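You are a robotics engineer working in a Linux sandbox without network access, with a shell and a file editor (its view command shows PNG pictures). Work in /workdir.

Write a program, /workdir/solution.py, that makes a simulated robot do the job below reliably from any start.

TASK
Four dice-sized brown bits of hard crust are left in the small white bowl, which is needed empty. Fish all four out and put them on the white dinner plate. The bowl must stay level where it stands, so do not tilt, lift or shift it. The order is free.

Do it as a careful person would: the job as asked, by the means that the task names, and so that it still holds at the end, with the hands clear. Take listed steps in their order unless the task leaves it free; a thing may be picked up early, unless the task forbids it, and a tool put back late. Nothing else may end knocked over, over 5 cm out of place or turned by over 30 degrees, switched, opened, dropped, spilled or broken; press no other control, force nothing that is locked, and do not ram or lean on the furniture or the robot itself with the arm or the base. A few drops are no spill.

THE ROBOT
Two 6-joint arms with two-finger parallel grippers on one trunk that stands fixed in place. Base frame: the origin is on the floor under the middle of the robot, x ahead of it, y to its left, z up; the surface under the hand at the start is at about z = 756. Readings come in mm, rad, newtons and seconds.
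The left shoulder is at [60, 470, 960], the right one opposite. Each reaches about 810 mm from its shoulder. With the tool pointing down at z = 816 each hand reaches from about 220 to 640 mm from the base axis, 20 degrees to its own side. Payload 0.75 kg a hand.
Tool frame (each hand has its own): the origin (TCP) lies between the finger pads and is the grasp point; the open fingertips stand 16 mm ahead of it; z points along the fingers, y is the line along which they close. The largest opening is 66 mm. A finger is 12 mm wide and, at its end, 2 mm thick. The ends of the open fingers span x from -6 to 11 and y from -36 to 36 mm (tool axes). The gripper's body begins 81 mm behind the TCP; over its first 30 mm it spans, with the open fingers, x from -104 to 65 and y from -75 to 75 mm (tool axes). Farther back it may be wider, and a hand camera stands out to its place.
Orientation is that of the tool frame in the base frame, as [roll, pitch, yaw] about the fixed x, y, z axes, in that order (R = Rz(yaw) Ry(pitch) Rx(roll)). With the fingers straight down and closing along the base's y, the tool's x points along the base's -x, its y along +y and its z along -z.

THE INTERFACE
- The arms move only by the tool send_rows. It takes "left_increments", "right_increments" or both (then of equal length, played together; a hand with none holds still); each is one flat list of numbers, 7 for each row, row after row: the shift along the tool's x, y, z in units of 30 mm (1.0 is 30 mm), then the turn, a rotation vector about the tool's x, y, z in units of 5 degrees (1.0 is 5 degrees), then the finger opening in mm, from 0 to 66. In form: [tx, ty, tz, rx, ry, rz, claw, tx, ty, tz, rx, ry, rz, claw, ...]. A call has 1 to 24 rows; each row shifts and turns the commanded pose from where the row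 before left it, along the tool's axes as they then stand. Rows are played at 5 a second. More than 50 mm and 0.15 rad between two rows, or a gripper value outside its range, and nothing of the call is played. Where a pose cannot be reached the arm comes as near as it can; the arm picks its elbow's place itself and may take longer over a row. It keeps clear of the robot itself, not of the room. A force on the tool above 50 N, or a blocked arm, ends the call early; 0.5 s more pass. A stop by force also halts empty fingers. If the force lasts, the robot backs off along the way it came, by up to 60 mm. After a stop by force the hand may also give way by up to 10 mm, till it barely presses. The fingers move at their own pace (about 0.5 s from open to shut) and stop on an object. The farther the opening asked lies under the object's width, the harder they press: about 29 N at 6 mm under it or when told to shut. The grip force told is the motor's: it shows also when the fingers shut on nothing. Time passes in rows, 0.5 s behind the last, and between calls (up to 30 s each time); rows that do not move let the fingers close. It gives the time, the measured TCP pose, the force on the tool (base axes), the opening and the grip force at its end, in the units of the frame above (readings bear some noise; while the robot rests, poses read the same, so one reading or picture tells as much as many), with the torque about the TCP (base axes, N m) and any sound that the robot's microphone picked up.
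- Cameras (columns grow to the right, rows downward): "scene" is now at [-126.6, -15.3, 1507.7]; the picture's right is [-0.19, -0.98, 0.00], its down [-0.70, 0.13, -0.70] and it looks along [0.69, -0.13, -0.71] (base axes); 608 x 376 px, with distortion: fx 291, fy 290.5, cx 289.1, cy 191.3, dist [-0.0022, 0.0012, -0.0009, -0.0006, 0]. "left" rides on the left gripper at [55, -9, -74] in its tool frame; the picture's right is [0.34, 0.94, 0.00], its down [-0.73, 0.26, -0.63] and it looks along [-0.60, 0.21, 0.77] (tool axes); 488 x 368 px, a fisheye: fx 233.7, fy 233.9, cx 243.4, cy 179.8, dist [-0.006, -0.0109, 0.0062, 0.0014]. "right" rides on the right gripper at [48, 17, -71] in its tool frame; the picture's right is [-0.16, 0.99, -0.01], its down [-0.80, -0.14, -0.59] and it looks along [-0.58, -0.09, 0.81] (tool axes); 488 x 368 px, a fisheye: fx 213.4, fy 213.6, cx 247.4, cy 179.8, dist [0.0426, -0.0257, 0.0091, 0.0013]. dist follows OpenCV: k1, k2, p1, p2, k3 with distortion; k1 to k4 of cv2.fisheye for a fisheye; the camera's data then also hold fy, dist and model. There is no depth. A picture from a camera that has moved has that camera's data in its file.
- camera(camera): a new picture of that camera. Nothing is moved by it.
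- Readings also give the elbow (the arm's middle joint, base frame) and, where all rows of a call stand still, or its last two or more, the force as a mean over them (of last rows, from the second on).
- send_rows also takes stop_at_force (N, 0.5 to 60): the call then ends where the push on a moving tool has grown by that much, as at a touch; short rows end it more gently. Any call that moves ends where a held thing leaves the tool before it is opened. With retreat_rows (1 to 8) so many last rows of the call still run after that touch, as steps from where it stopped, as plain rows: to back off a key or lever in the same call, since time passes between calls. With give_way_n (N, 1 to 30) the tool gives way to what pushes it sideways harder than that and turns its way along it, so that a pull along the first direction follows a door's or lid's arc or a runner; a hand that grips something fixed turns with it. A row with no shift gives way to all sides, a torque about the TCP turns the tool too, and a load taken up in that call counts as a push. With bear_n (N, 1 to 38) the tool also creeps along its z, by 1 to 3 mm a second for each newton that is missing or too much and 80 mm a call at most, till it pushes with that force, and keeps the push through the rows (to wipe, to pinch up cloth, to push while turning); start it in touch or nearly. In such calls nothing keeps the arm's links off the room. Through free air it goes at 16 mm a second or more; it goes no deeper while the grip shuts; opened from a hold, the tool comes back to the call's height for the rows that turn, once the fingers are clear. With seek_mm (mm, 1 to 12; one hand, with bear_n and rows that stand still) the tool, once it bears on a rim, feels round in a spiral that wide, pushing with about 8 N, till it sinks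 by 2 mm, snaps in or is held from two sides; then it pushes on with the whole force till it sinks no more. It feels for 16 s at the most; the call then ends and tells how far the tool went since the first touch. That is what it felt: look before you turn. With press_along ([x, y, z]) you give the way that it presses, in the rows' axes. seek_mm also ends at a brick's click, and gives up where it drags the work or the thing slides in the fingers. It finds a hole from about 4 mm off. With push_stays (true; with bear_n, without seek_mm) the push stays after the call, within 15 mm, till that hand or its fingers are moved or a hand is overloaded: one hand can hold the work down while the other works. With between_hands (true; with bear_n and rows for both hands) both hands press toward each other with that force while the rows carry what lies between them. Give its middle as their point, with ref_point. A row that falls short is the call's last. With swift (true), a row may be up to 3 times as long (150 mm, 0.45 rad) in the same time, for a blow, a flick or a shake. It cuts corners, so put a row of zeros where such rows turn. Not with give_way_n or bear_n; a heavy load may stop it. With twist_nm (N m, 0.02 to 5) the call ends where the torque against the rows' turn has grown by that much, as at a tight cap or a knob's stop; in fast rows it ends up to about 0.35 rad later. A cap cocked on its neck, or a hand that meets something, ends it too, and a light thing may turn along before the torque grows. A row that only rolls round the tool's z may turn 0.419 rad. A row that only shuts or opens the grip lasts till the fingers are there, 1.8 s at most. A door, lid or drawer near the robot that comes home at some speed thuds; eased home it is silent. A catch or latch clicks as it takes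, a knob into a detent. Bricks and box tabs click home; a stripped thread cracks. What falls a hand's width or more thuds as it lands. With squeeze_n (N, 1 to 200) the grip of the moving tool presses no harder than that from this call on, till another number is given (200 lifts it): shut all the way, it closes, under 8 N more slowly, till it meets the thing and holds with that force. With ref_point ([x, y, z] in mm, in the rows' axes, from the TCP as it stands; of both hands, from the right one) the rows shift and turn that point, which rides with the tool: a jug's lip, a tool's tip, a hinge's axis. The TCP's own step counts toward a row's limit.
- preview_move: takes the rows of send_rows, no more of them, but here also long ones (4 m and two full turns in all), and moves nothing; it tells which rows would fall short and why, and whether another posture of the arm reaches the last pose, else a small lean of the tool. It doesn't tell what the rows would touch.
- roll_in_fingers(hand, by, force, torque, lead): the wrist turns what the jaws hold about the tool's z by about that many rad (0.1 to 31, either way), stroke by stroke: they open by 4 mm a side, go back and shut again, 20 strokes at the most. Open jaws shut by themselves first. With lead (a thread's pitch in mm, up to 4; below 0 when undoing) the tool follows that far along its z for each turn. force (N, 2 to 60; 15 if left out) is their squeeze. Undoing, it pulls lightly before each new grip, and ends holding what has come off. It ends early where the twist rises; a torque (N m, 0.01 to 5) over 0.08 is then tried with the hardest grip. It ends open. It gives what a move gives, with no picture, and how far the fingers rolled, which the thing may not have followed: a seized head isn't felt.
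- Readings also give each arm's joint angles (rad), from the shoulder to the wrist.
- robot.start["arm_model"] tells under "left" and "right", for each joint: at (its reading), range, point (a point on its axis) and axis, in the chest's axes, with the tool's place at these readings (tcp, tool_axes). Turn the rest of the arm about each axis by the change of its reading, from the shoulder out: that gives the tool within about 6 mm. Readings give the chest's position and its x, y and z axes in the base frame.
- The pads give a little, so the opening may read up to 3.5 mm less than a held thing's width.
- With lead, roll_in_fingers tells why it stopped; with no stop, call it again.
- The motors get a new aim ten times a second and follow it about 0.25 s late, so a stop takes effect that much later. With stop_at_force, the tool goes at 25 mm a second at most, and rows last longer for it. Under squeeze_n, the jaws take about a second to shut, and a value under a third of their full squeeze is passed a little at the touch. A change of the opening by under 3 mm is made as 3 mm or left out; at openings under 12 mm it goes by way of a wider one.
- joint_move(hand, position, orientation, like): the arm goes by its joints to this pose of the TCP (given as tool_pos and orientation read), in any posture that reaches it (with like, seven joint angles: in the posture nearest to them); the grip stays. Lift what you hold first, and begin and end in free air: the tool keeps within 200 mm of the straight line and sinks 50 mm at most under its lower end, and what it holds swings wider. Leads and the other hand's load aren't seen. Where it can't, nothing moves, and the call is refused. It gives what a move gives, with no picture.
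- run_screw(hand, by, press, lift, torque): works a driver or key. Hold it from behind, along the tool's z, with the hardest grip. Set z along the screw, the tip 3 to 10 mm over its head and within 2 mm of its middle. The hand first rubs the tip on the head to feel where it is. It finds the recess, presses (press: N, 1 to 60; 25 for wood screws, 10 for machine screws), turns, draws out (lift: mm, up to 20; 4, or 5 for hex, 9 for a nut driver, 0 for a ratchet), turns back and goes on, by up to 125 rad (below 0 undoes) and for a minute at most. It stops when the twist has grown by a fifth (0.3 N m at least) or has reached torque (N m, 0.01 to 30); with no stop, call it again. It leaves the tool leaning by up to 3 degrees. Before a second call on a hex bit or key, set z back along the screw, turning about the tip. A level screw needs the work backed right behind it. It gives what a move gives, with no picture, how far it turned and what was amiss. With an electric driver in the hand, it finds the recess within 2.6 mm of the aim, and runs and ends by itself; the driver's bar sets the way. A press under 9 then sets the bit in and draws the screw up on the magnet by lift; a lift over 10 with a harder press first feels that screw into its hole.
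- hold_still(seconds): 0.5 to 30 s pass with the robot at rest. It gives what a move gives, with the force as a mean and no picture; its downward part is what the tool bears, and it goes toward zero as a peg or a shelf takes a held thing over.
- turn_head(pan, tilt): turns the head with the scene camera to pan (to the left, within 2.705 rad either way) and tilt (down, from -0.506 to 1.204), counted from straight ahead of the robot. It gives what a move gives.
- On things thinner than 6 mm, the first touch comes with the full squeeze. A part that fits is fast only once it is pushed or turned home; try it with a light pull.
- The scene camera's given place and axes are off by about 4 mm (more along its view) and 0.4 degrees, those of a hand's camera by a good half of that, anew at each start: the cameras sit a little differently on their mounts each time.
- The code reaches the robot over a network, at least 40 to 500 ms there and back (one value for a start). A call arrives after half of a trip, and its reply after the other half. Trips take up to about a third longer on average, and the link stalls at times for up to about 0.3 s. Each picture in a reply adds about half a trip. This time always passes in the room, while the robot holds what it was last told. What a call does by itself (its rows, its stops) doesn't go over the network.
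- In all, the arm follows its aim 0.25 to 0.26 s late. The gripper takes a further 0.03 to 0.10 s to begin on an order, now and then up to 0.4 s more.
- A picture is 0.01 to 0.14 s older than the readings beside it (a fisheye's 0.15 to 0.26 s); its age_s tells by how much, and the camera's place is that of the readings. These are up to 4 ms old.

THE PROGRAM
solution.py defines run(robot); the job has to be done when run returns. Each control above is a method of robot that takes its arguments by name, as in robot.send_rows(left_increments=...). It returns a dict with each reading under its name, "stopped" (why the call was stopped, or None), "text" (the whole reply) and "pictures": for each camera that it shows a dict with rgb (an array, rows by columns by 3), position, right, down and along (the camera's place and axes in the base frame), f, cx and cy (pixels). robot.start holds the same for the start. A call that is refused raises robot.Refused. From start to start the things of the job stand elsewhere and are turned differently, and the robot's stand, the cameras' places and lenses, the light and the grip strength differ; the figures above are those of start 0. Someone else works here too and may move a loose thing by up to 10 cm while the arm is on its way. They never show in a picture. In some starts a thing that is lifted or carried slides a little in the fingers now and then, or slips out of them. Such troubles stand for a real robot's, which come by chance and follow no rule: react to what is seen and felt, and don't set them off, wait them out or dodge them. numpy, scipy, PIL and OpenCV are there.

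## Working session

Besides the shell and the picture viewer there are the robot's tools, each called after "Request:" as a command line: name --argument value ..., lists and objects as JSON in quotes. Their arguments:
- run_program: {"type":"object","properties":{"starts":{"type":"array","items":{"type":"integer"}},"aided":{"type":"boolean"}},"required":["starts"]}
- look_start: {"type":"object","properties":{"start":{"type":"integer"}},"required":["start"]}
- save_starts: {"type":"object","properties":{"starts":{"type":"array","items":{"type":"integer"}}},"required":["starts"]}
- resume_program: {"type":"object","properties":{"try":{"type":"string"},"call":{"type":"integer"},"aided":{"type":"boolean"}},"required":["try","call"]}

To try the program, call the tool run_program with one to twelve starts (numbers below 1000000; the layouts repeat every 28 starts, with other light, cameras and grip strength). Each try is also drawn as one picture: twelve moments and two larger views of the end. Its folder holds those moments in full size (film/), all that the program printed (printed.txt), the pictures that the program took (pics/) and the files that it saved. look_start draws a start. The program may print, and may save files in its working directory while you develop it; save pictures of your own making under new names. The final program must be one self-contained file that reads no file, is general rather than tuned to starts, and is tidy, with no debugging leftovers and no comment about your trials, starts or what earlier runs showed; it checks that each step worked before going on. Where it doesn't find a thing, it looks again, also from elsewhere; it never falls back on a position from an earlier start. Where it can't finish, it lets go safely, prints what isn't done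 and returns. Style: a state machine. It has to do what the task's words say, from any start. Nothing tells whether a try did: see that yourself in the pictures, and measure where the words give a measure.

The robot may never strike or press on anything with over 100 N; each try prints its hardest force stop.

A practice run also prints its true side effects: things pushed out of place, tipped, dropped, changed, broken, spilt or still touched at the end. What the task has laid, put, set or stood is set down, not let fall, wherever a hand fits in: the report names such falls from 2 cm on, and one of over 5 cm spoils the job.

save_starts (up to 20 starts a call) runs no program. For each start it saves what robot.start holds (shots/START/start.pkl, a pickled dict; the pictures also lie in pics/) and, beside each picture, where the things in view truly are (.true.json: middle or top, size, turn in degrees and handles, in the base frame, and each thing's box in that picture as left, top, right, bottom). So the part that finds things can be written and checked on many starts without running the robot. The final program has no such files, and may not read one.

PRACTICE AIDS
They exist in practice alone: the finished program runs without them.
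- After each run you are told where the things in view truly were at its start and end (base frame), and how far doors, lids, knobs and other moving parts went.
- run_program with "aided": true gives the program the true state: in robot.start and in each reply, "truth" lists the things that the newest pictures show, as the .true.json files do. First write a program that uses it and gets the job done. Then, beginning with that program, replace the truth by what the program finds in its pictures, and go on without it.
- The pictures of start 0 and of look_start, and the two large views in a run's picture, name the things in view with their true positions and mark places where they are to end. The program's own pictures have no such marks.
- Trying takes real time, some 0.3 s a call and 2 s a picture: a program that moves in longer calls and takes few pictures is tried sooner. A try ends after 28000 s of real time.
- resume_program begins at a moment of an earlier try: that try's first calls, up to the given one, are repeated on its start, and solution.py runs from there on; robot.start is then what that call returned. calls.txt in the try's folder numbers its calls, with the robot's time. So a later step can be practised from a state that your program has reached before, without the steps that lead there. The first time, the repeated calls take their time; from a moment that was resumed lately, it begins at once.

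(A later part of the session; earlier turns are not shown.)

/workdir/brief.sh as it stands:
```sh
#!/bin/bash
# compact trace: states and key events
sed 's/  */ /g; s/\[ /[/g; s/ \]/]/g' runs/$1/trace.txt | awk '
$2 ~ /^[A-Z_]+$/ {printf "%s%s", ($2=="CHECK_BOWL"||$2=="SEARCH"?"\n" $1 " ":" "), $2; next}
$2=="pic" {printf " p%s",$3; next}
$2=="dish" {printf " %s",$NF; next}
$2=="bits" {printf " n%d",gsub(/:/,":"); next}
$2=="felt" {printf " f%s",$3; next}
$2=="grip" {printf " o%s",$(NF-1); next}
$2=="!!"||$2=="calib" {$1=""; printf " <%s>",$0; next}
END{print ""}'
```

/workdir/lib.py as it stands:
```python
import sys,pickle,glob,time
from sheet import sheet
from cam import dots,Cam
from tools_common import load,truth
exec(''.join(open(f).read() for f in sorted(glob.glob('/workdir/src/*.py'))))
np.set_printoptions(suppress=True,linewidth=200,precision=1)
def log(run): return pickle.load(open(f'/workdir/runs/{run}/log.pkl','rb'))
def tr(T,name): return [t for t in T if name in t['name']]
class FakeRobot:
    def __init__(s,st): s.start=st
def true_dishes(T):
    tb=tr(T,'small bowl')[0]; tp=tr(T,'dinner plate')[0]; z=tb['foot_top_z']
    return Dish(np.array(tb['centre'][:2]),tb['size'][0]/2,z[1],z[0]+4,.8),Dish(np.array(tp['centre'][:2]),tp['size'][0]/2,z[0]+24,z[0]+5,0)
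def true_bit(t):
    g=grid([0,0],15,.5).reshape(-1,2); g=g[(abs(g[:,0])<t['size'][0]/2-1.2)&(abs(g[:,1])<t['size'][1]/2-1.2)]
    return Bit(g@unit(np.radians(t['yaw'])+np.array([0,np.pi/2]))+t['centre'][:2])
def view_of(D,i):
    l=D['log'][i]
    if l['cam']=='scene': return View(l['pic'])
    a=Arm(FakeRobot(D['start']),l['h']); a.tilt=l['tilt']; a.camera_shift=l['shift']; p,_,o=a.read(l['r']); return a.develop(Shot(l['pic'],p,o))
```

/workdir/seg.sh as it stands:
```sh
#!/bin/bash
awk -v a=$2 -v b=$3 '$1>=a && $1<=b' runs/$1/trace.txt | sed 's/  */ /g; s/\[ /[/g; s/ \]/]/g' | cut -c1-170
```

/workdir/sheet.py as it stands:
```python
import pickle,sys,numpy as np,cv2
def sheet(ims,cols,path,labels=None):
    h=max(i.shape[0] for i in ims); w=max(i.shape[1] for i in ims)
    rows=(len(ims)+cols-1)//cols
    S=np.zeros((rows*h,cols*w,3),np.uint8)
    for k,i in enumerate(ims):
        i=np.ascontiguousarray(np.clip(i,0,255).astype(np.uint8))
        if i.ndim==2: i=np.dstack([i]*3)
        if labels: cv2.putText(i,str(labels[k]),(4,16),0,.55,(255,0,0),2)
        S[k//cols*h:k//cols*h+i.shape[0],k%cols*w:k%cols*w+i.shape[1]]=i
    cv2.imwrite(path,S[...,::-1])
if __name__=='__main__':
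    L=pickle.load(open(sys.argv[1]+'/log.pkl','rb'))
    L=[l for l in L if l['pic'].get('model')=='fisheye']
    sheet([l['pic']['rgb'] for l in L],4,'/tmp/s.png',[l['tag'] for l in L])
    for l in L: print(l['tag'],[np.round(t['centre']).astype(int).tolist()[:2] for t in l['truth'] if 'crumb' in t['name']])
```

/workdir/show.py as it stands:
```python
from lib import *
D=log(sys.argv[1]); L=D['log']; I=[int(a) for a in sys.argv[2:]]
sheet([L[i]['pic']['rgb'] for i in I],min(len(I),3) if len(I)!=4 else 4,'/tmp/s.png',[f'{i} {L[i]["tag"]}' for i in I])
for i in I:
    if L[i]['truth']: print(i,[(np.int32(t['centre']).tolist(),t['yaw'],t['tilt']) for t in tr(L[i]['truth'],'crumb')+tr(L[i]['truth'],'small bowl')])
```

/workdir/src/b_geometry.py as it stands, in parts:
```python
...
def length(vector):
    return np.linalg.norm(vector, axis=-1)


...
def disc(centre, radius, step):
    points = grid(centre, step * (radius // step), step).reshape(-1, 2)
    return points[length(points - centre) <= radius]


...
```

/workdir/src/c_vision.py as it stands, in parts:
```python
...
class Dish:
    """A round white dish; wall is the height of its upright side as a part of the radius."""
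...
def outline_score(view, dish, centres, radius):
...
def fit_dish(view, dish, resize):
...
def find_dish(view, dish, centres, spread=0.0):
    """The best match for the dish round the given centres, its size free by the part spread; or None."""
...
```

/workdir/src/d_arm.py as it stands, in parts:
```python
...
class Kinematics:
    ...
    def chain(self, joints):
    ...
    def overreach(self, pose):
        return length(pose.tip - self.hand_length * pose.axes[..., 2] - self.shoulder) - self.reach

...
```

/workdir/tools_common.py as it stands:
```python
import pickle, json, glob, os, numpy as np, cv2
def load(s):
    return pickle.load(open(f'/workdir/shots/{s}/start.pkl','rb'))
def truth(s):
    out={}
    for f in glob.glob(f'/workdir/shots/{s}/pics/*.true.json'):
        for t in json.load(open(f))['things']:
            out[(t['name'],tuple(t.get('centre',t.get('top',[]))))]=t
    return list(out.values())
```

Request:
resume_program --try "016_start10" --call 31 --aided true

```text
start 10: the program ran to its end; ended at 51 s after 11 calls; force stops 0; side effects: crust crumb is still touched; picture: runs/019_start10/film.png
truly, at the start (base frame, mm): crumb of crust middle [424.0, 44.0, 774.0], turned 72.0 degrees; dinner plate middle [644.0, 142.0, 778.0], turned 1.0 degrees; crumb of crust middle [428.0, 80.0, 774.0], turned -74.0 degrees; crumb of crust middle [387.0, 32.0, 774.0], turned -13.0 degrees; crumb of crust middle [382.0, 74.0, 773.0], turned -67.0 degrees; small bowl middle [414.0, 58.0, 795.0], turned 88.0 degrees; badge press lever middle [563.0, -53.0, 883.0], turned to -0.0 degrees (shut 0.0, open 21.0); nail polish cap middle [496.0, -221.0, 822.0], turned -76.0 degrees; nail polish bottle middle [496.0, -221.0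, 789.0], turned -76.0 degrees; badge blank middle [546.0, -177.0, 770.0], turned -95.0 degrees; badge press middle [606.0, -59.0, 836.0], turned -98.0 degrees; gel polish cap middle [599.0, -255.0, 822.0], turned -95.0 degrees; top coat cap middle [565.0, -302.0, 822.0], turned -95.0 degrees; eraser middle [416.0, 367.0, 771.0], turned 137.0 degrees; badge blank middle [628.0, -185.0, 770.0], turned -81.0 degrees; gel polish bottle middle [599.0, -255.0, 789.0], turned -95.0 degrees
truly, at the end (base frame, mm): crumb of crust middle [425.0, 41.0, 789.0], turned 71.0 degrees; dinner plate middle [644.0, 142.0, 778.0], turned 1.0 degrees; crumb of crust middle [431.0, 78.0, 774.0], turned -74.0 degrees; crumb of crust middle [385.0, 71.0, 773.0], turned -67.0 degrees; small bowl middle [417.0, 55.0, 795.0], turned 88.0 degrees; badge press lever middle [563.0, -53.0, 883.0], turned to -0.0 degrees (shut 0.0, open 21.0); badge press middle [606.0, -59.0, 836.0], turned -98.0 degrees; badge blank middle [546.0, -177.0, 770.0], turned -95.0 degrees; blank coaster middle [494.0, 284.0, 769.0], turned 110.0 degrees; nail polish bottle middle [496.0, -221.0, 789.0], turned -76.0 degrees; nail polish cap middle [496.0, -221.0, 822.0], turned -76.0 degrees; badge blank middle [628.0, -185.0, 770.0], turned -81.0 degrees; eraser middle [416.0, 367.0, 771.0], turned 137.0 degrees; badge blank middle [686.0, -171.0, 770.0], turned -119.0 degrees; desk top drawer middle [561.0, 275.0, 594.0], slid to 0.0 (shut 0.0, open 447.0); heat press start button middle [757.0, 119.0, 783.0], slid to -0.0 (shut 0.0, open 2.0)
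truly, parts that move: badge press lever turns from 0 (shut) to 21 (open) degrees: -0 at the start, -0 to -0 on the way, -0 at the end; desk top drawer slides from 0 (shut) to 447 (open) mm: 0 at the start, 0 to 0 on the way, 0 at the end; heat press start button slides from 0 (shut) to 2 (open) mm: -0 at the start, -0 to -0 on the way, -0 at the end
start 37.1 [424.   47.8 786.2] [4.0, -3.4, 8.5] 25.3 0.4 (array([424,  43, 774], dtype=int32), 0) [414  58] 
relax 37.9 [423.8  47.6 786. ] [14.1, -14.3, 2.3] 25.1 0.5 (array([424,  43, 774], dtype=int32), 0) [414  57] 
wait 39.6 [423.8  47.6 786.1] [13.9, -14.3, 1.8] 25.3 1.0 (array([424,  43, 774], dtype=int32), 0) [414  57] 
close 41.6 [423.4  47.3 785.7] [8.0, -8.1, 0.6] 8.8 11.2 (array([422,  44, 774], dtype=int32), 0) [417  55] 
wait 42.8 [423.4  47.3 785.7] [7.6, -7.1, 0.2] 8.8 11.7 (array([422,  44, 774], dtype=int32), 0) [417  55] 
up 43.6 [422.9  47.8 785.6] [0.8, 0.0, -2.0] 8.8 12.0 (array([422,  44, 774], dtype=int32), 0) [417  55] 
up 44.5 [422.9  47.6 787. ] [-3.9, 4.2, -4.7] 8.8 11.3 (array([422,  44, 775], dtype=int32), 0) [417  55] 
up 45.3 [424.2  46.7 787.2] [17.6, -18.7, -6.9] 8.8 11.8 (array([423,  43, 775], dtype=int32), 0) [417  55] 
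up 46.1 [424.7  45.7 792.3] [17.0, -18.2, -5.6] 8.8 11.5 (array([424,  42, 781], dtype=int32), 1) [417  55] 
up 47.0 [425.4  45.1 795.6] [9.2, -10.1, -5.7] 8.8 11.4 (array([425,  41, 784], dtype=int32), 1) [417  55] 
up 47.8 [426.1  44.4 800.1] [4.0, -4.5, -7.2] 8.8 11.0 (array([425,  41, 789], dtype=int32), 1) [417  55] 
wait 50.4 [426.   44.4 800.4] [4.7, -4.2, -8.0] 8.8 11.0 (array([425,  41, 789], dtype=int32), 1) [417  55]
```

```bash
cd /workdir && ./brief.sh 016_start3; python3 show.py 016_start3 3 5 20 21 22 4; cat > t_corr.py <<'E'
from lib import *
import json
for s in range(28):
    T={}
    for f in glob.glob(f'shots/{s}/**/*.true.json',recursive=True):
        d=json.load(open(f)); d=d if isinstance(d,list) else d.get('things',d)
        for t in d: T[(t['name'],tuple(t.get('centre',t.get('top',[0]))))]=t
    T=list(T.values()); b,p=true_dishes(T); out=[]
    for t in T:
        if any(k in t['name'] for k in('crumb','small bowl','dinner plate')) or 'centre' not in t: continue
        c=np.array(t['centre']); u=p.xy-b.xy; k=np.clip((c[:2]-b.xy)@u/(u@u),0,1); d=length(c[:2]-b.xy-k*u)-max(t['size'][:2])/2
        top=t.get('foot_top_z',[0,0])[1]-(b.floor-4)
        if d<110 and top>-5: out.append(f"{t['name']} k{k:.1f} d{d:.0f} h{top:.0f}")
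    print(s,'%.0f'%length(p.xy-b.xy),'; '.join(out))
E
python3 t_corr.py
```

```text
 LOCATE p0 q0.92 q0.61 SURVEY p1 o0.0 p2 p3 q1.00 o66.0 p4 p5 q1.00 q1.00 q1.00 q1.00 q1.00 q0.99 q1.00 q1.00 < calib True [-1.9 -1.6] [-0.5 3. 0.1] [397.4 -704.5] R 70.1 rim 822.5 floor 770.8>
18.6 CHECK_BOWL p6 q0.98 n4 APPROACH p7 q1.00 n4 ALIGN o27.0 p8 n3
33.1 CHECK_BOWL p9 q1.00 n4 APPROACH p10 q0.91 n3 ALIGN o29.9 p11 n4 GRASP f-5.1 o7.8 o12.4 o10.0 < !! stopped in row 1 (right hand): the held thing left the tool; the commanded pose is now the measured one {}> G RECOVER
75.2 CHECK_BOWL p12 q1.00 n4 APPROACH p13 q1.00 n3 ALIGN o28.1 p14 n4 GRASP f-4.1 o7.7 o12.4 o9.5 < !! stopped in row 1 (right hand): the held thing left the tool; the commanded pose is now the measured one {}> G RECOVER < !! stopped in row 6 (right hand): the held thing left the tool; the commanded pose is now the measured one {}> RECOVER
121.0 CHECK_BOWL p15 q1.00 n4 APPROACH p16 q0.83 n4 ALIGN o27.0 p17 n1 GRASP f-4.6 o8.2 o12.9 o10.7 G CARRY p18 q0.94 SET_DOWN RECOVER CARRY p19 q0.96 SET_DOWN p20 f-2.5 o21.2 CHECK_PLATE p21 q1.00 n1
192.5 CHECK_BOWL p22 q1.00 n3 APPROACH p23 q0.73 n3 ALIGN o33.0 p24 n3 GRASP f1.6 o17.7 o22.6 o17.9 G CARRY p25 q0.96 SET_DOWN p26 f2.4 o28.7 CHECK_PLATE p27 q1.00 n2
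249.8 CHECK_BOWL p28 q1.00 n2 APPROACH p29 q0.53 n2 ALIGN o32.8 p30 n2 GRASP f3.9 o11.9 o16.0 o11.4 G CARRY p31 q0.98 SET_DOWN p32 f2.3 o22.1 CHECK_PLATE p33 q1.00 n3
303.8 CHECK_BOWL p34 q1.00 n1 APPROACH p35 q0.53 n1 ALIGN o28.6 p36 n1 GRASP f-1.6 o9.5 o14.5 o9.9 G CARRY p37 q0.98 SET_DOWN p38 f1.5 o20.9 RECOVER
378.8 CHECK_BOWL p39 q1.00 n0 CHECK_PLATE p40 q1.00 n4 WITHDRAW
3 [([377, -726, 770], 143.0, 0), ([438, -717, 771], -24.0, 0), ([361, -697, 770], 9.0, 0), ([394, -686, 771], -43.0, 0), ([397, -708, 792], 28.0, 0)]
5 [([377, -726, 770], 143.0, 0), ([438, -717, 771], -24.0, 0), ([361, -697, 770], 9.0, 0), ([394, -686, 771], -43.0, 0), ([397, -708, 792], 28.0, 0)]
20 [([510, -910, 801], -96.0, 11), ([404, -713, 792], 29.0, 0)]
21 [([506, -911, 772], -95.0, 0), ([404, -713, 792], 29.0, 0)]
22 [([384, -730, 770], 145.0, 0), ([445, -720, 771], -22.0, 0), ([368, -700, 770], 10.0, 0), ([506, -911, 772], -95.0, 0), ([404, -713, 792], 29.0, 0)]
4 [([377, -726, 770], 143.0, 0), ([438, -717, 771], -24.0, 0), ([361, -697, 770], 9.0, 0), ([394, -686, 771], -43.0, 0), ([397, -708, 792], 28.0, 0)]Traceback (most recent call last):
  File "/workdir/t_corr.py", line 11, in <module>
    c=np.array(t['centre']); u=p.xy-b.xy; k=np.clip((c[:2]-b.xy)@u/(u@u),0,1); d=length(c[:2]-b.xy-k*u)-max(t['size'][:2])/2
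                                                                                                            ~^^^^^^^^
KeyError: 'size'
```

View /tmp/s.png

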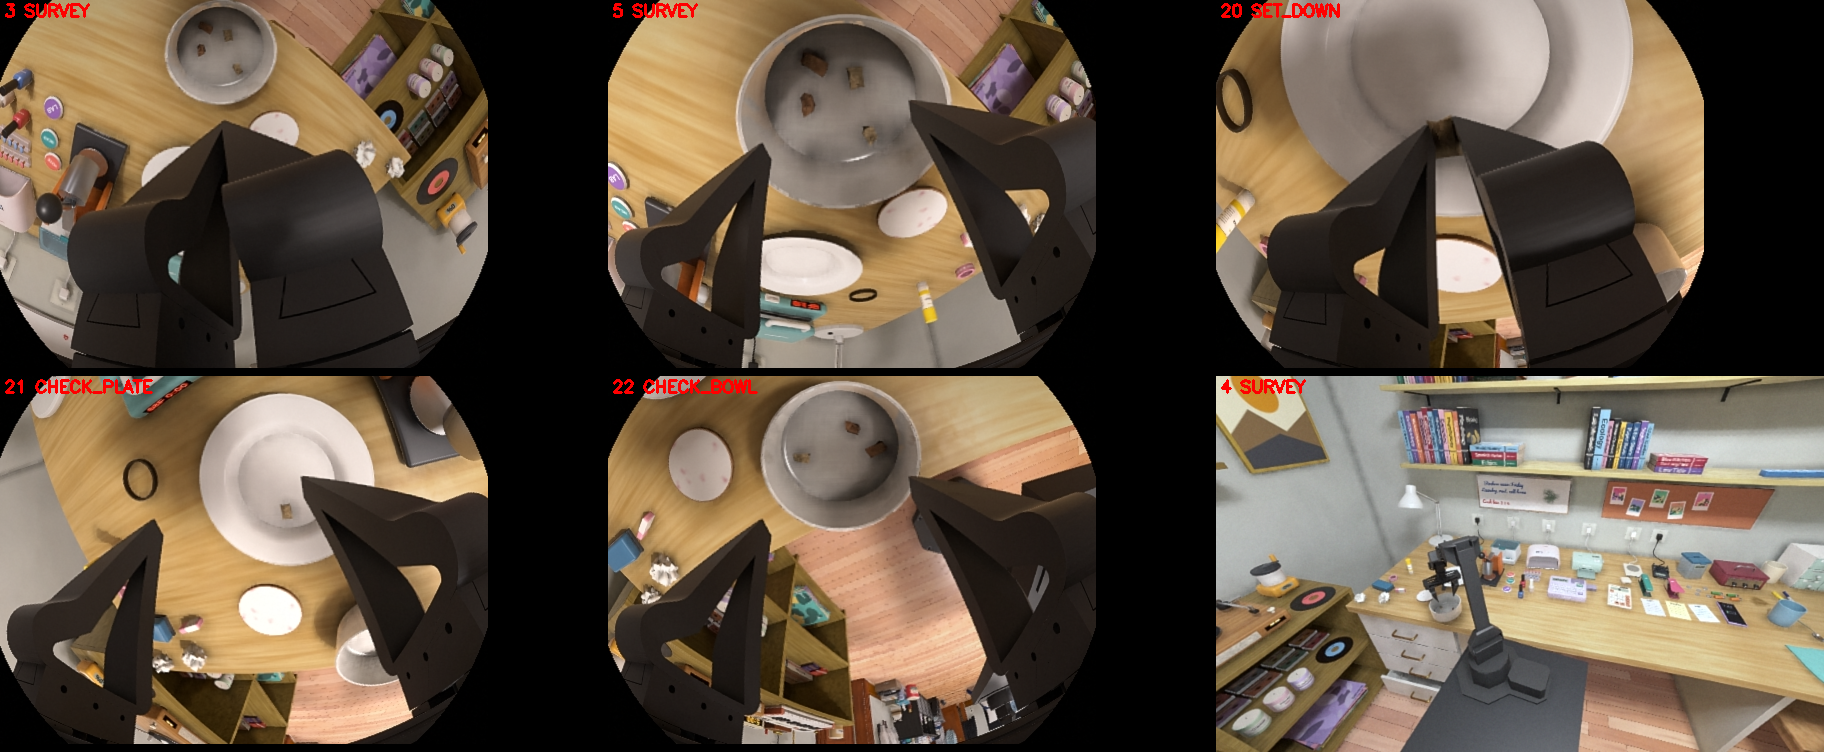

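```bash
cd /workdir && sed -i "s/or 'centre' not in t/or 'centre' not in t or 'size' not in t/" t_corr.py && python3 t_corr.py; grep -c . runs/016_start10/trace.txt; ./brief.sh 016_start10 | tail -4 | cut -c1-900; cat runs/016_start10/printed.txt | uniq -c | cut -c1-150
```

```text
0 278 badge press k0.8 d99 h140
1 231 blank coaster k0.5 d92 h6
2 244 
3 257 
4 281 blank coaster k0.5 d101 h6
5 218 blank coaster k0.2 d92 h6
6 214 blank coaster k0.4 d85 h6
7 221 
8 217 
9 230 
10 245 badge press k0.6 d92 h140
11 248 
12 255 badge press k1.0 d93 h140
751
385.2 CHECK_BOWL p42 q1.00 n4 APPROACH p43 q0.60 n4 ALIGN o30.8 p44 n3 GRASP f-0.6 o12.5 o17.6 o8.8 G CARRY p45 q1.00 SET_DOWN RECOVER CARRY p46 q0.98 SET_DOWN RECOVER CARRY p47 q1.00 SET_DOWN p48 f2.8 o20.9 CHECK_PLATE p49 q1.00 n0
439.7 CHECK_BOWL p50 q1.00 n3 APPROACH p51 q0.94 n3 ALIGN o31.9 p52 n2 GRASP f-1.0 o17.6 o22.7 o17.8 G CARRY p53 q1.00 SET_DOWN p54 f-1.3 o28.8 CHECK_PLATE p55 q1.00 n0
489.1 CHECK_BOWL p56 q1.00 n2 APPROACH RECOVER
498.5 CHECK_BOWL p57 None LOCATE p58 q0.97 None RECOVER RECOVER RECOVER RECOVER RECOVER RECOVER RECOVER RECOVER RECOVER RECOVER RECOVER RECOVER RECOVER RECOVER RECOVER RECOVER RECOVER RECOVER GIVE_UP WITHDRAW
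      3 GRASP was interrupted: stopped in row 1 (left hand): the held thing left the tool; the commanded pose is now the measured one
      1 SET_DOWN was interrupted: left hand out of reach, approached as far as the arm can
      1 SET_DOWN was interrupted: out of reach
      1 APPROACH was interrupted: out of reach
      1 LOCATE was interrupted: out of reach
     18 RECOVER was interrupted: out of reach
      1 Not done: 0 of 4 bits are seen on the plate.
      1 LOCATE2 SURVEY1 CHECK_B16 APPROAC15 ALIGN14 GRASP14 RECOVER25 CARRY4 SET_DOW4 CHECK_P2 WITHDRA1Traceback (most recent call last):
  File "/workdir/t_corr.py", line 8, in <module>
    T=list(T.values()); b,p=true_dishes(T); out=[]
                            ~~~~~~~~~~~^^^
  File "/workdir/lib.py", line 12, in true_dishes
    tb=tr(T,'small bowl')[0]; tp=tr(T,'dinner plate')[0]; z=tb['foot_top_z']
       ~~~~~~~~~~~~~~~~~~^^^
IndexError: list index out of range
```

```bash
cd /workdir && sed -i "s/T=list(T.values()); b,p=true_dishes(T); out=\[\]/T=list(T.values()); out=[]\n    try: b,p=true_dishes(T)\n    except IndexError: continue/" t_corr.py && python3 t_corr.py | tail -15; python3 show.py 016_start10 49 55 57 58 >/dev/null; ./seg.sh 016_start10 405 445; ./seg.sh 016_start10 489 520
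```

```text
12 255 badge press k1.0 d93 h140
14 224 blank coaster k0.3 d95 h6
15 244 
16 238 blank coaster k0.1 d97 h5
17 208 
18 246 blank coaster k0.4 d102 h6
19 266 
20 248 
21 286 
22 251 badge press k0.9 d95 h140
23 240 blank coaster k0.4 d84 h6
24 310 
25 259 badge press k1.0 d101 h140
26 298 
27 247 blank coaster k0.4 d75 h6
 405.7 grip [427.3 76.5 775.6] [2.9, -3.7, 0.1] ([423, 67, 774], -77.0, 7, 19) [[407.0, 43.0]] o 12.5 1.7
 406.6 grip [427.3 76.4 775.6] [5.3, -6.8, -6.1] ([423, 67, 774], -77.0, 0, 19) [[407.0, 43.0]] o 17.6 0.1
 407.5 touch_again [427.3 75.5 774.7] [1.8, -2.1, 3.7] ([423, 67, 774], -77.0, 0, 19) [[407.0, 43.0]] o 17.6 0.0
 408.3 touch_again [427. 76.4 773.7] [-1.2, 1.8, 4.1] ([423, 67, 774], -77.0, 0, 19) [[407.0, 43.0]] o 17.6 0.0
 409.2 touch_again [426.8 76.4 773.3] [-2.4, 3.5, 4.8] ([423, 67, 774], -77.0, 0, 19) [[407.0, 43.0]] o 17.6 0.0
 410.6 grip [426.8 76.4 773.1] [-2.7, 4.1, 5.4] ([422, 69, 774], -107.0, 2, 19) [[408.0, 42.0]] o 8.8 18.6
 411.5 lift_off [426.5 75.6 775.3] [11.6, -14.7, -6.9] ([422, 69, 777], -107.0, 2, 19) [[408.0, 42.0]] o 9.9 3.0
 412.3 lift_off [427. 76. 776.8] [1.1, -1.5, -7.4] ([422, 69, 778], -106.0, 2, 19) [[408.0, 42.0]] o 9.9 3.1
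 413.1 lift_off [428. 74.9 781.] [7.0, -8.4, -6.6] ([423, 68, 782], -107.0, 2, 19) [[408.0, 42.0]] o 9.9 3.6
 415.2 move [428. 74.9 845.] h-111 l[14.2 -3.4] err [-0.8 0.6 -2.5] F [0.7, -1.1, -8.8] o 9.9
 415.2 G 396s l14,-3 o30 room6 $4 c19x11 a-36 r29 felt-0.6 e-2,-2 |z+1.3 >z+2.4 o12.5 g2 a-34 t7 |z+0.1 >z-0.1 o8.8 g19 a-4 t2 |z+7.9 o9.9 >9.9 bowl 0+1+1+0 20s ok
 415.2 CARRY
 417.7 move [519.3 153.3 845.] h-141 l[7.4 -17.1] err [-1.4 -1.5 1.3] F [16.7, -12.8, -3.1] o 9.9
 419.8 move [639.2 167. 845.] h-141 l[7.4 -17.1] err [4.9 -4.6 1.9] F [-2.5, 1.3, 3.3] o 10.1
 419.8 pic 45 left
 419.8 dish [644.2 155.5] R89.4 q1.00
 419.8 SET_DOWN
 420.9 RECOVER
 422.3 move [643.9 161.6 887.3] h-141 l[8. -20.2] err [-2.3 -2.3 9.6] F [17.1, -8.9, -3.5] o 10.1
 422.3 CARRY
 423.9 move [626.2 173.5 845.] h-141 l[5.7 -13.2] err [1.3 3.3 -2.6] F [-24.6, 13.2, -0.5] o 9.9
 423.9 pic 46 left
 423.9 dish [646.8 144.7] R94.1 q0.98
 423.9 SET_DOWN
 423.9 RECOVER
 425.6 move [627.6 176.9 882.4] h-140 l[6.2 -15.5] err [0.3 -0.8 0.] F [18.8, -11.0, -2.6] o 9.9
 425.6 CARRY
 427.1 move [622.8 156.7 845.] h-150 l[8.2 -13.5] err [-2.3 -0.2 -0.8] F [-14.7, 8.2, 2.0] o 9.9
 427.1 pic 47 left
 427.1 dish [647.2 143.3] R93.5 q1.00
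 427.1 SET_DOWN
 429.0 move [623.2 155.3 803.1] h-150 l[7.4 -12.3] err [-1. 0.1 -0.9] F [-16.7, 9.5, 3.1] o 9.9
 429.0 pic 48 left
 430.4 move [623.2 155.3 784.1] h-150 l[7.4 -12.3] err [0.3 -1. 1.3] F [5.7, -3.3, 3.5] o 9.9
 431.3 creep_down [624.4 154.4 784.9] [2.5, -2.3, 5.3] ([620, 152, 789], -148.0, 11, 19) [[408.0, 42.0]] o 9.9 2.6
 432.3 creep_down [624.5 155. 782.4] [-7.4, 2.1, 4.5] ([620, 152, 787], -148.0, 11, 19) [[408.0, 42.0]] o 9.9 2.8
 433.1 creep_down [624.9 154.8 781.9] [0.7, -0.3, 4.1] ([621, 152, 787], -148.0, 11, 19) [[408.0, 42.0]] o 9.9 3.3
 434.0 creep_down [624.6 154.8 779.9] [-5.0, 2.3, 4.2] ([621, 152, 784], -148.0, 11, 19) [[408.0, 42.0]] o 9.9 2.9
 434.8 creep_down [625.1 154.4 779.9] [3.8, -2.0, 4.7] ([621, 152, 784], -148.0, 11, 19) [[408.0, 42.0]] o 9.9 3.8
 434.8 felt 2.8
 436.3 grip [625.3 154.4 779.7] [1.3, -0.2, -0.1] ([621, 151, 776], -147.0, 0, 19) [[408.0, 42.0]] o 20.9 0.0
 438.1 move [625.3 154.4 845.] h-150 l[8.4 -14.] err [0.2 -0. 0.3] F [0.9, -0.3, -8.1] o 20.9
 438.1 CHECK_PLATE
 439.7 move [660.2 150.8 929.6] h-150 l[16. -25.5] err [-1.5 -1.8 -0.] F [0.5, -0.2, -6.8] o 66.0
 439.7 pic 49 left
 439.7 dish [648.7 144.2] R92.1 q1.00
 439.7 bits
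 439.7 CHECK_BOWL
 442.9 move [422.9 56.3 929.6] h-150 l[0. 0.] err [-0.6 4.5 -2.1] F [-15.9, 19.1, -3.6] o 66.0
 442.9 pic 50 left
 442.9 dish [411.6 46.5] R69.7 q1.00
 442.9 bits [390.2 23.3]:164 [440.9 45.2]:101 [385.2 66.]:163
 442.9 plan [390.2 23.3] [388.6 21.4 774.] h70 l[22.9 -2.9] o35 a88 room 5.2 head 72 $7.2
 442.9 plan [440.9 45.2] [443.2 45.5 773.7] h-160 l[20.1 -2.9] o31 a81 room 6.5 head 74 $5.5
 442.9 plan [385.2 66.] [384.2 67.2 773.6] h-70 l[14.3 5.7] o23 a4 room 4.9 head 65 $5.8
 442.9 APPROACH
 489.1 move [659.1 150.8 929.6] h-151 l[16.3 -25.3] err [0.5 0.7 0.2] F [28.7, -15.9, 1.2] o 65.8
 489.1 pic 55 left
 489.1 dish [648.5 144.2] R92.0 q1.00
 489.1 bits
 489.1 CHECK_BOWL
 492.2 move [425.3 54.1 929.6] h-151 l[0. 0.] err [1. 2. -2.7] F [-7.4, 10.3, -1.3] o 65.8
 492.2 pic 56 left
 492.2 dish [411.2 46.7] R69.7 q1.00
 492.2 bits [389.8 23.3]:170 [384.7 65.6]:166
 492.2 plan [389.8 23.3] [388.2 21.3 774.] h69 l[22.9 -2.9] o35 a89 room 5.4 head 72 $7.1
 492.2 plan [384.7 65.6] [383.7 67.4 773.5] h-71 l[20.1 2.9] o23 a4 room 4.7 head 67 $5.9
 492.2 APPROACH
 497.1 move [383.7 67.4 896.9] h-71 l[16. 1.4] err [1.6 0.5 -1.1] F [-8.8, 12.2, 0.3] o 65.8
 497.1 RECOVER
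 498.5 move [385.3 68. 935.8] h-71 l[13.7 -0.1] err [0.2 -2.3 22.8] F [-3.9, 3.5, 2.2] o 65.8
 498.5 CHECK_BOWL
 500.1 move [406.3 60.9 929.6] h-71 l[0. 0.] err [1.5 -4.2 17.6] F [20.9, -26.3, 16.0] o 65.8
 500.1 pic 57 left
 500.1 dish None
 500.1 LOCATE
 500.1 pic 58 scene
 500.1 dish [417.3 47.5] R69.0 q0.97
 500.1 dish None
 500.1 RECOVER
 500.1 RECOVER
 500.1 RECOVER
 500.1 RECOVER
 500.1 RECOVER
 500.1 RECOVER
 500.1 RECOVER
 500.1 RECOVER
 500.1 RECOVER
 500.1 RECOVER
 500.1 RECOVER
 500.1 RECOVER
 500.1 RECOVER
 500.1 RECOVER
 500.1 RECOVER
 500.1 RECOVER
 500.1 RECOVER
 500.1 RECOVER
 500.1 GIVE_UP
 500.1 WITHDRAW
```

View /tmp/s.png

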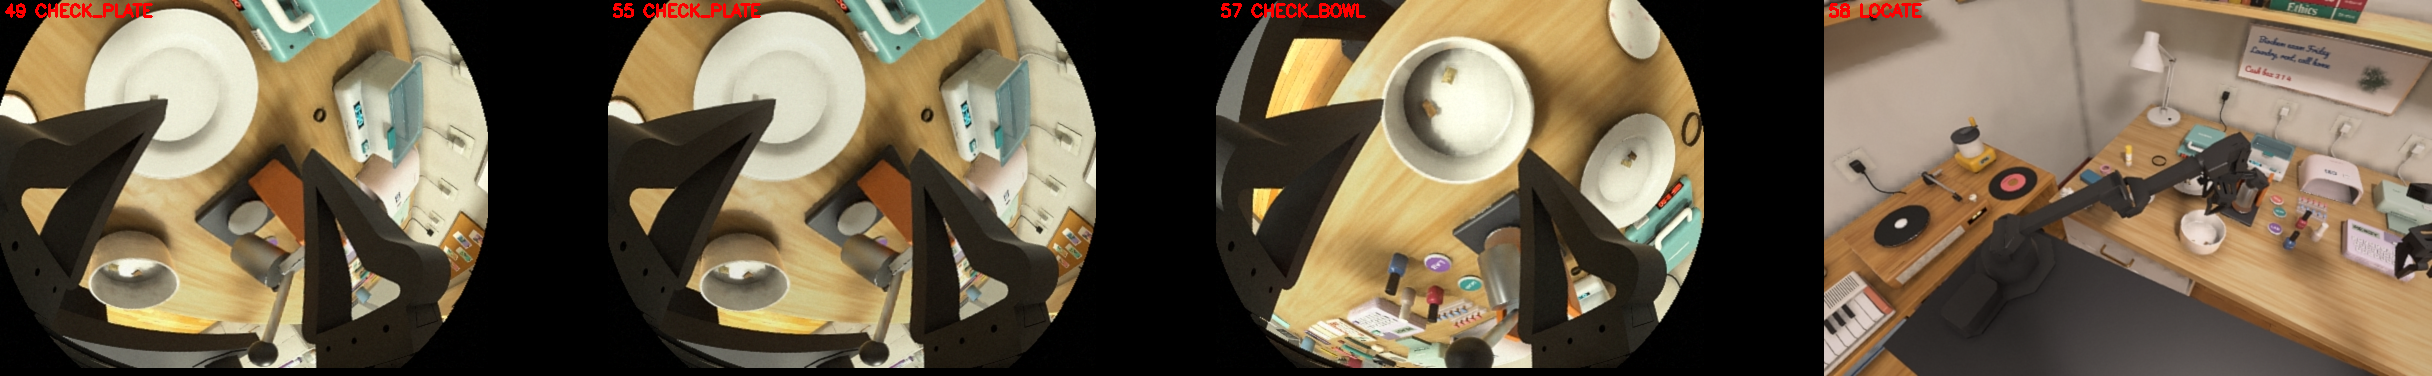

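```bash
cd /workdir && cat > t_dbg.py <<'E'
from lib import *
np.set_printoptions(precision=3)
D=log('016_start10'); J=D['J']; K=Kinematics(D['start'],'left')
print(K.limits.T,K.reach,K.hand_length,K.shoulder)
for s,n,aim,q,k,r in J[-6:]:
    p=K.chain(q)[0]; print(s,n,aim,q,(q-aim)*1000,p.tip,K.overreach(p),K.overreach(K.chain(aim)[0]))
for i in (56,57): l=D['log'][i]; print(l['r']['left_joint angles'],l['r']['left_tool_pos'],l['pic']['position'],l['bowl'],l['shift'],l['tilt'])
for e in np.arange(0,1,.1): print(round(e,1),round(length(K.chain(np.array([0,0,e,0,0,0]))[1][4]-K.shoulder),1),end='; ')
v=view_of(D,57); b=Dish(**D['log'][57]['bowl']); print(find_dish(v,b,disc(b.xy,130,6.)),fit_dish(v,b,True),outline_score(v,b,disc(b.xy,130,6.),b.radius).max())
E
python3 t_dbg.py
```

```text
[[-3.054 -1.815  0.035 -3.054 -1.833 -3.054]
 [ 3.054  1.222  3.107  3.054  2.199  3.054]] 596.4255535053138 215.7349725042341 [ 60.  469.9 959.9]
left follow [ 0.506  1.122  0.414 -0.018  1.371 -2.122] [ 0.512  1.159  0.328 -0.023  1.416 -2.123] [  6.318  36.15  -86.107  -4.873  44.714  -1.774] [630.441 157.73  841.584] 9.793757892264352 7.505488880394182
left follow [ 0.492  0.898  0.545 -0.029  1.175 -2.133] [ 0.5    0.95   0.508 -0.03   1.198 -2.138] [  8.887  51.86  -36.869  -1.229  23.339  -5.08 ] [659.598 151.526 929.774] 3.7687259289947406 1.9176070760871653
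left follow [ 0.86   0.83   0.678 -0.021  1.686 -1.762] [ 0.866  0.829  0.663 -0.038  1.69  -1.772] [  5.856  -0.571 -15.4   -16.736   4.047  -9.198] [426.349  56.127 926.908] -6.300549626129509 -7.434574174464501
left follow [ 0.924  1.025  0.449 -0.088  1.993 -0.318] [ 0.931  1.047  0.389 -0.105  2.024 -0.334] [  6.902  21.605 -60.296 -17.505  30.59  -15.937] [385.285  67.995 895.76 ] 4.2037833257097645 2.1542054222976503
left follow [ 0.926  0.954  0.363 -0.101  2.059 -0.339] [ 0.937  0.99   0.268 -0.118  2.105 -0.347] [ 10.622  35.604 -94.906 -16.82   45.609  -8.143] [385.436  65.646 958.6  ] 6.668427355838958 4.943325461555105
left follow [ 0.869  0.702  0.847 -0.013  1.603 -0.351] [ 0.887  1.114  0.038 -0.041  2.114 -0.359] [  17.589  411.806 -808.686  -28.128  511.285   -7.955] [407.772  56.692 947.219] 5.041718882249711 -25.04327705473156
[0.866, 0.829, 0.0, 0.665, -0.037, 1.688, -1.772] [423.7, 53.8, 942.8] [ 465.1   85.1 1013.9] {'xy': array([412.215,  46.81 ]), 'radius': np.float64(69.67053602498642), 'rim': np.float64(823.0097441135118), 'floor': np.float64(771.1192466517969), 'wall': 0.8, 'quality': 0.0} [-2.496  1.015 -2.183] [-0.04   0.028]
[0.887, 1.108, 0.0, 0.049, -0.04, 2.108, -0.36] [409.6, 52.0, 962.7] [ 386.3   90.3 1026.3] {'xy': array([411.245,  46.728]), 'radius': np.float64(69.67053602498642), 'rim': np.float64(823.0097441135118), 'floor': np.float64(771.1192466517969), 'wall': 0.8, 'quality': 0.0} [-2.5    1.02  -2.187] [-0.04   0.028]
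0.0 603.0; 0.1 605.2; 0.2 605.9; 0.3 605.1; 0.4 602.7; 0.5 598.9; 0.6 593.6; 0.7 586.8; 0.8 578.5; 0.9 568.7; None Dish(xy=array([417.154,  36.158]), radius=np.float64(73.99377683826476), rim=np.float64(823.0097441135118), floor=np.float64(771.1192466517969), wall=0.8, quality=np.float64(1.0)) 0.9166949987411499
```

```bash
cd /workdir && cat > crumbs.py <<'E'
from lib import *
D=log(sys.argv[1]); last=None
for i,l in enumerate(D['log']):
    if not l['truth']: continue
    c=sorted((t['size'][0],t['size'][1],*map(int,t['centre']),t['tilt']) for t in tr(l['truth'],'crumb'))
    new=[x for x in c if last is None or x not in last]; last=(last or [])+new
    if new: print(i,l['tag'][:7],' '.join('%gx%g@%d,%d,%d t%d;'%x for x in new))
E
python3 crumbs.py 016_start1; python3 - <<'E'
import pickle
D=pickle.load(open('/workdir/runs/016_start1/log.pkl','rb'))
for t in D['log'][-1]['truth']:
    if 'crumb' in t['name'] or 'plate' in t['name']: print(t)
E
```

```text
0 LOCATE 18x12@368,587,766 t0; 20x12@403,622,766 t0; 22x12@405,571,766 t0;
3 SURVEY 17x11@443,589,766 t0;
9 CARRY 18x12@367,587,766 t0; 22x12@510,762,833 t7;
10 SET_DOW 22x12@518,777,791 t7;
11 CHECK_P 20x12@401,622,766 t0; 22x12@518,778,768 t0;
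12 CHECK_B 17x11@442,589,766 t0;
15 CARRY 20x12@549,796,829 t23;
16 SET_DOW 20x12@545,792,785 t26;
17 CHECK_P 18x12@365,588,766 t0; 20x12@551,792,768 t0; 22x12@520,781,768 t0;
18 CHECK_B 17x11@440,591,766 t0;
21 CARRY 18x12@547,752,831 t25;
22 SET_DOW 18x12@546,755,789 t25;
23 CHECK_P 18x12@546,755,768 t0; 20x12@552,793,768 t0; 22x12@521,781,768 t0;
24 CHECK_B 17x11@440,593,766 t0;
30 CARRY 17x11@579,769,830 t27;
31 SET_DOW 17x11@576,769,789 t28;
32 CHECK_P 17x11@574,770,768 t0; 18x12@547,756,768 t0; 20x12@553,793,768 t0; 22x12@522,781,768 t0;
{'name': 'crumb of crust', 'centre': [547.0, 756.0, 768.0], 'size': [18.0, 12.0, 8.0], 'yaw': -168.0, 'tilt': 0, 'foot_top_z': [764.0, 772.0]}
{'name': 'dinner plate', 'centre': [547.0, 778.0, 770.0], 'size': [182.0, 179.0, 23.0], 'yaw': -149.0, 'tilt': 0, 'foot_top_z': [758.0, 782.0]}
{'name': 'crumb of crust', 'centre': [553.0, 793.0, 768.0], 'size': [20.0, 12.0, 8.0], 'yaw': 64.0, 'tilt': 0, 'foot_top_z': [764.0, 772.0]}
{'name': 'crumb of crust', 'centre': [522.0, 781.0, 768.0], 'size': [22.0, 12.0, 8.0], 'yaw': -68.0, 'tilt': 0, 'foot_top_z': [764.0, 772.0]}
{'name': 'crumb of crust', 'centre': [574.0, 770.0, 768.0], 'size': [17.0, 11.0, 8.0], 'yaw': 52.0, 'tilt': 0, 'foot_top_z': [764.0, 773.0]}
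{'name': 'heat press platen', 'centre': [703.0, 990.0, 817.0], 'handles': [[632.0, 924.0, 822.0], [632.0, 924.0, 822.0]], 'moves': 'turns', 'axis': [-0.68, 0.73, 0.0], 'pivot': [766.0, 1048.0, 814.0], 'now': -0.0, 'shut_open': [0.0, 80.0]}
```

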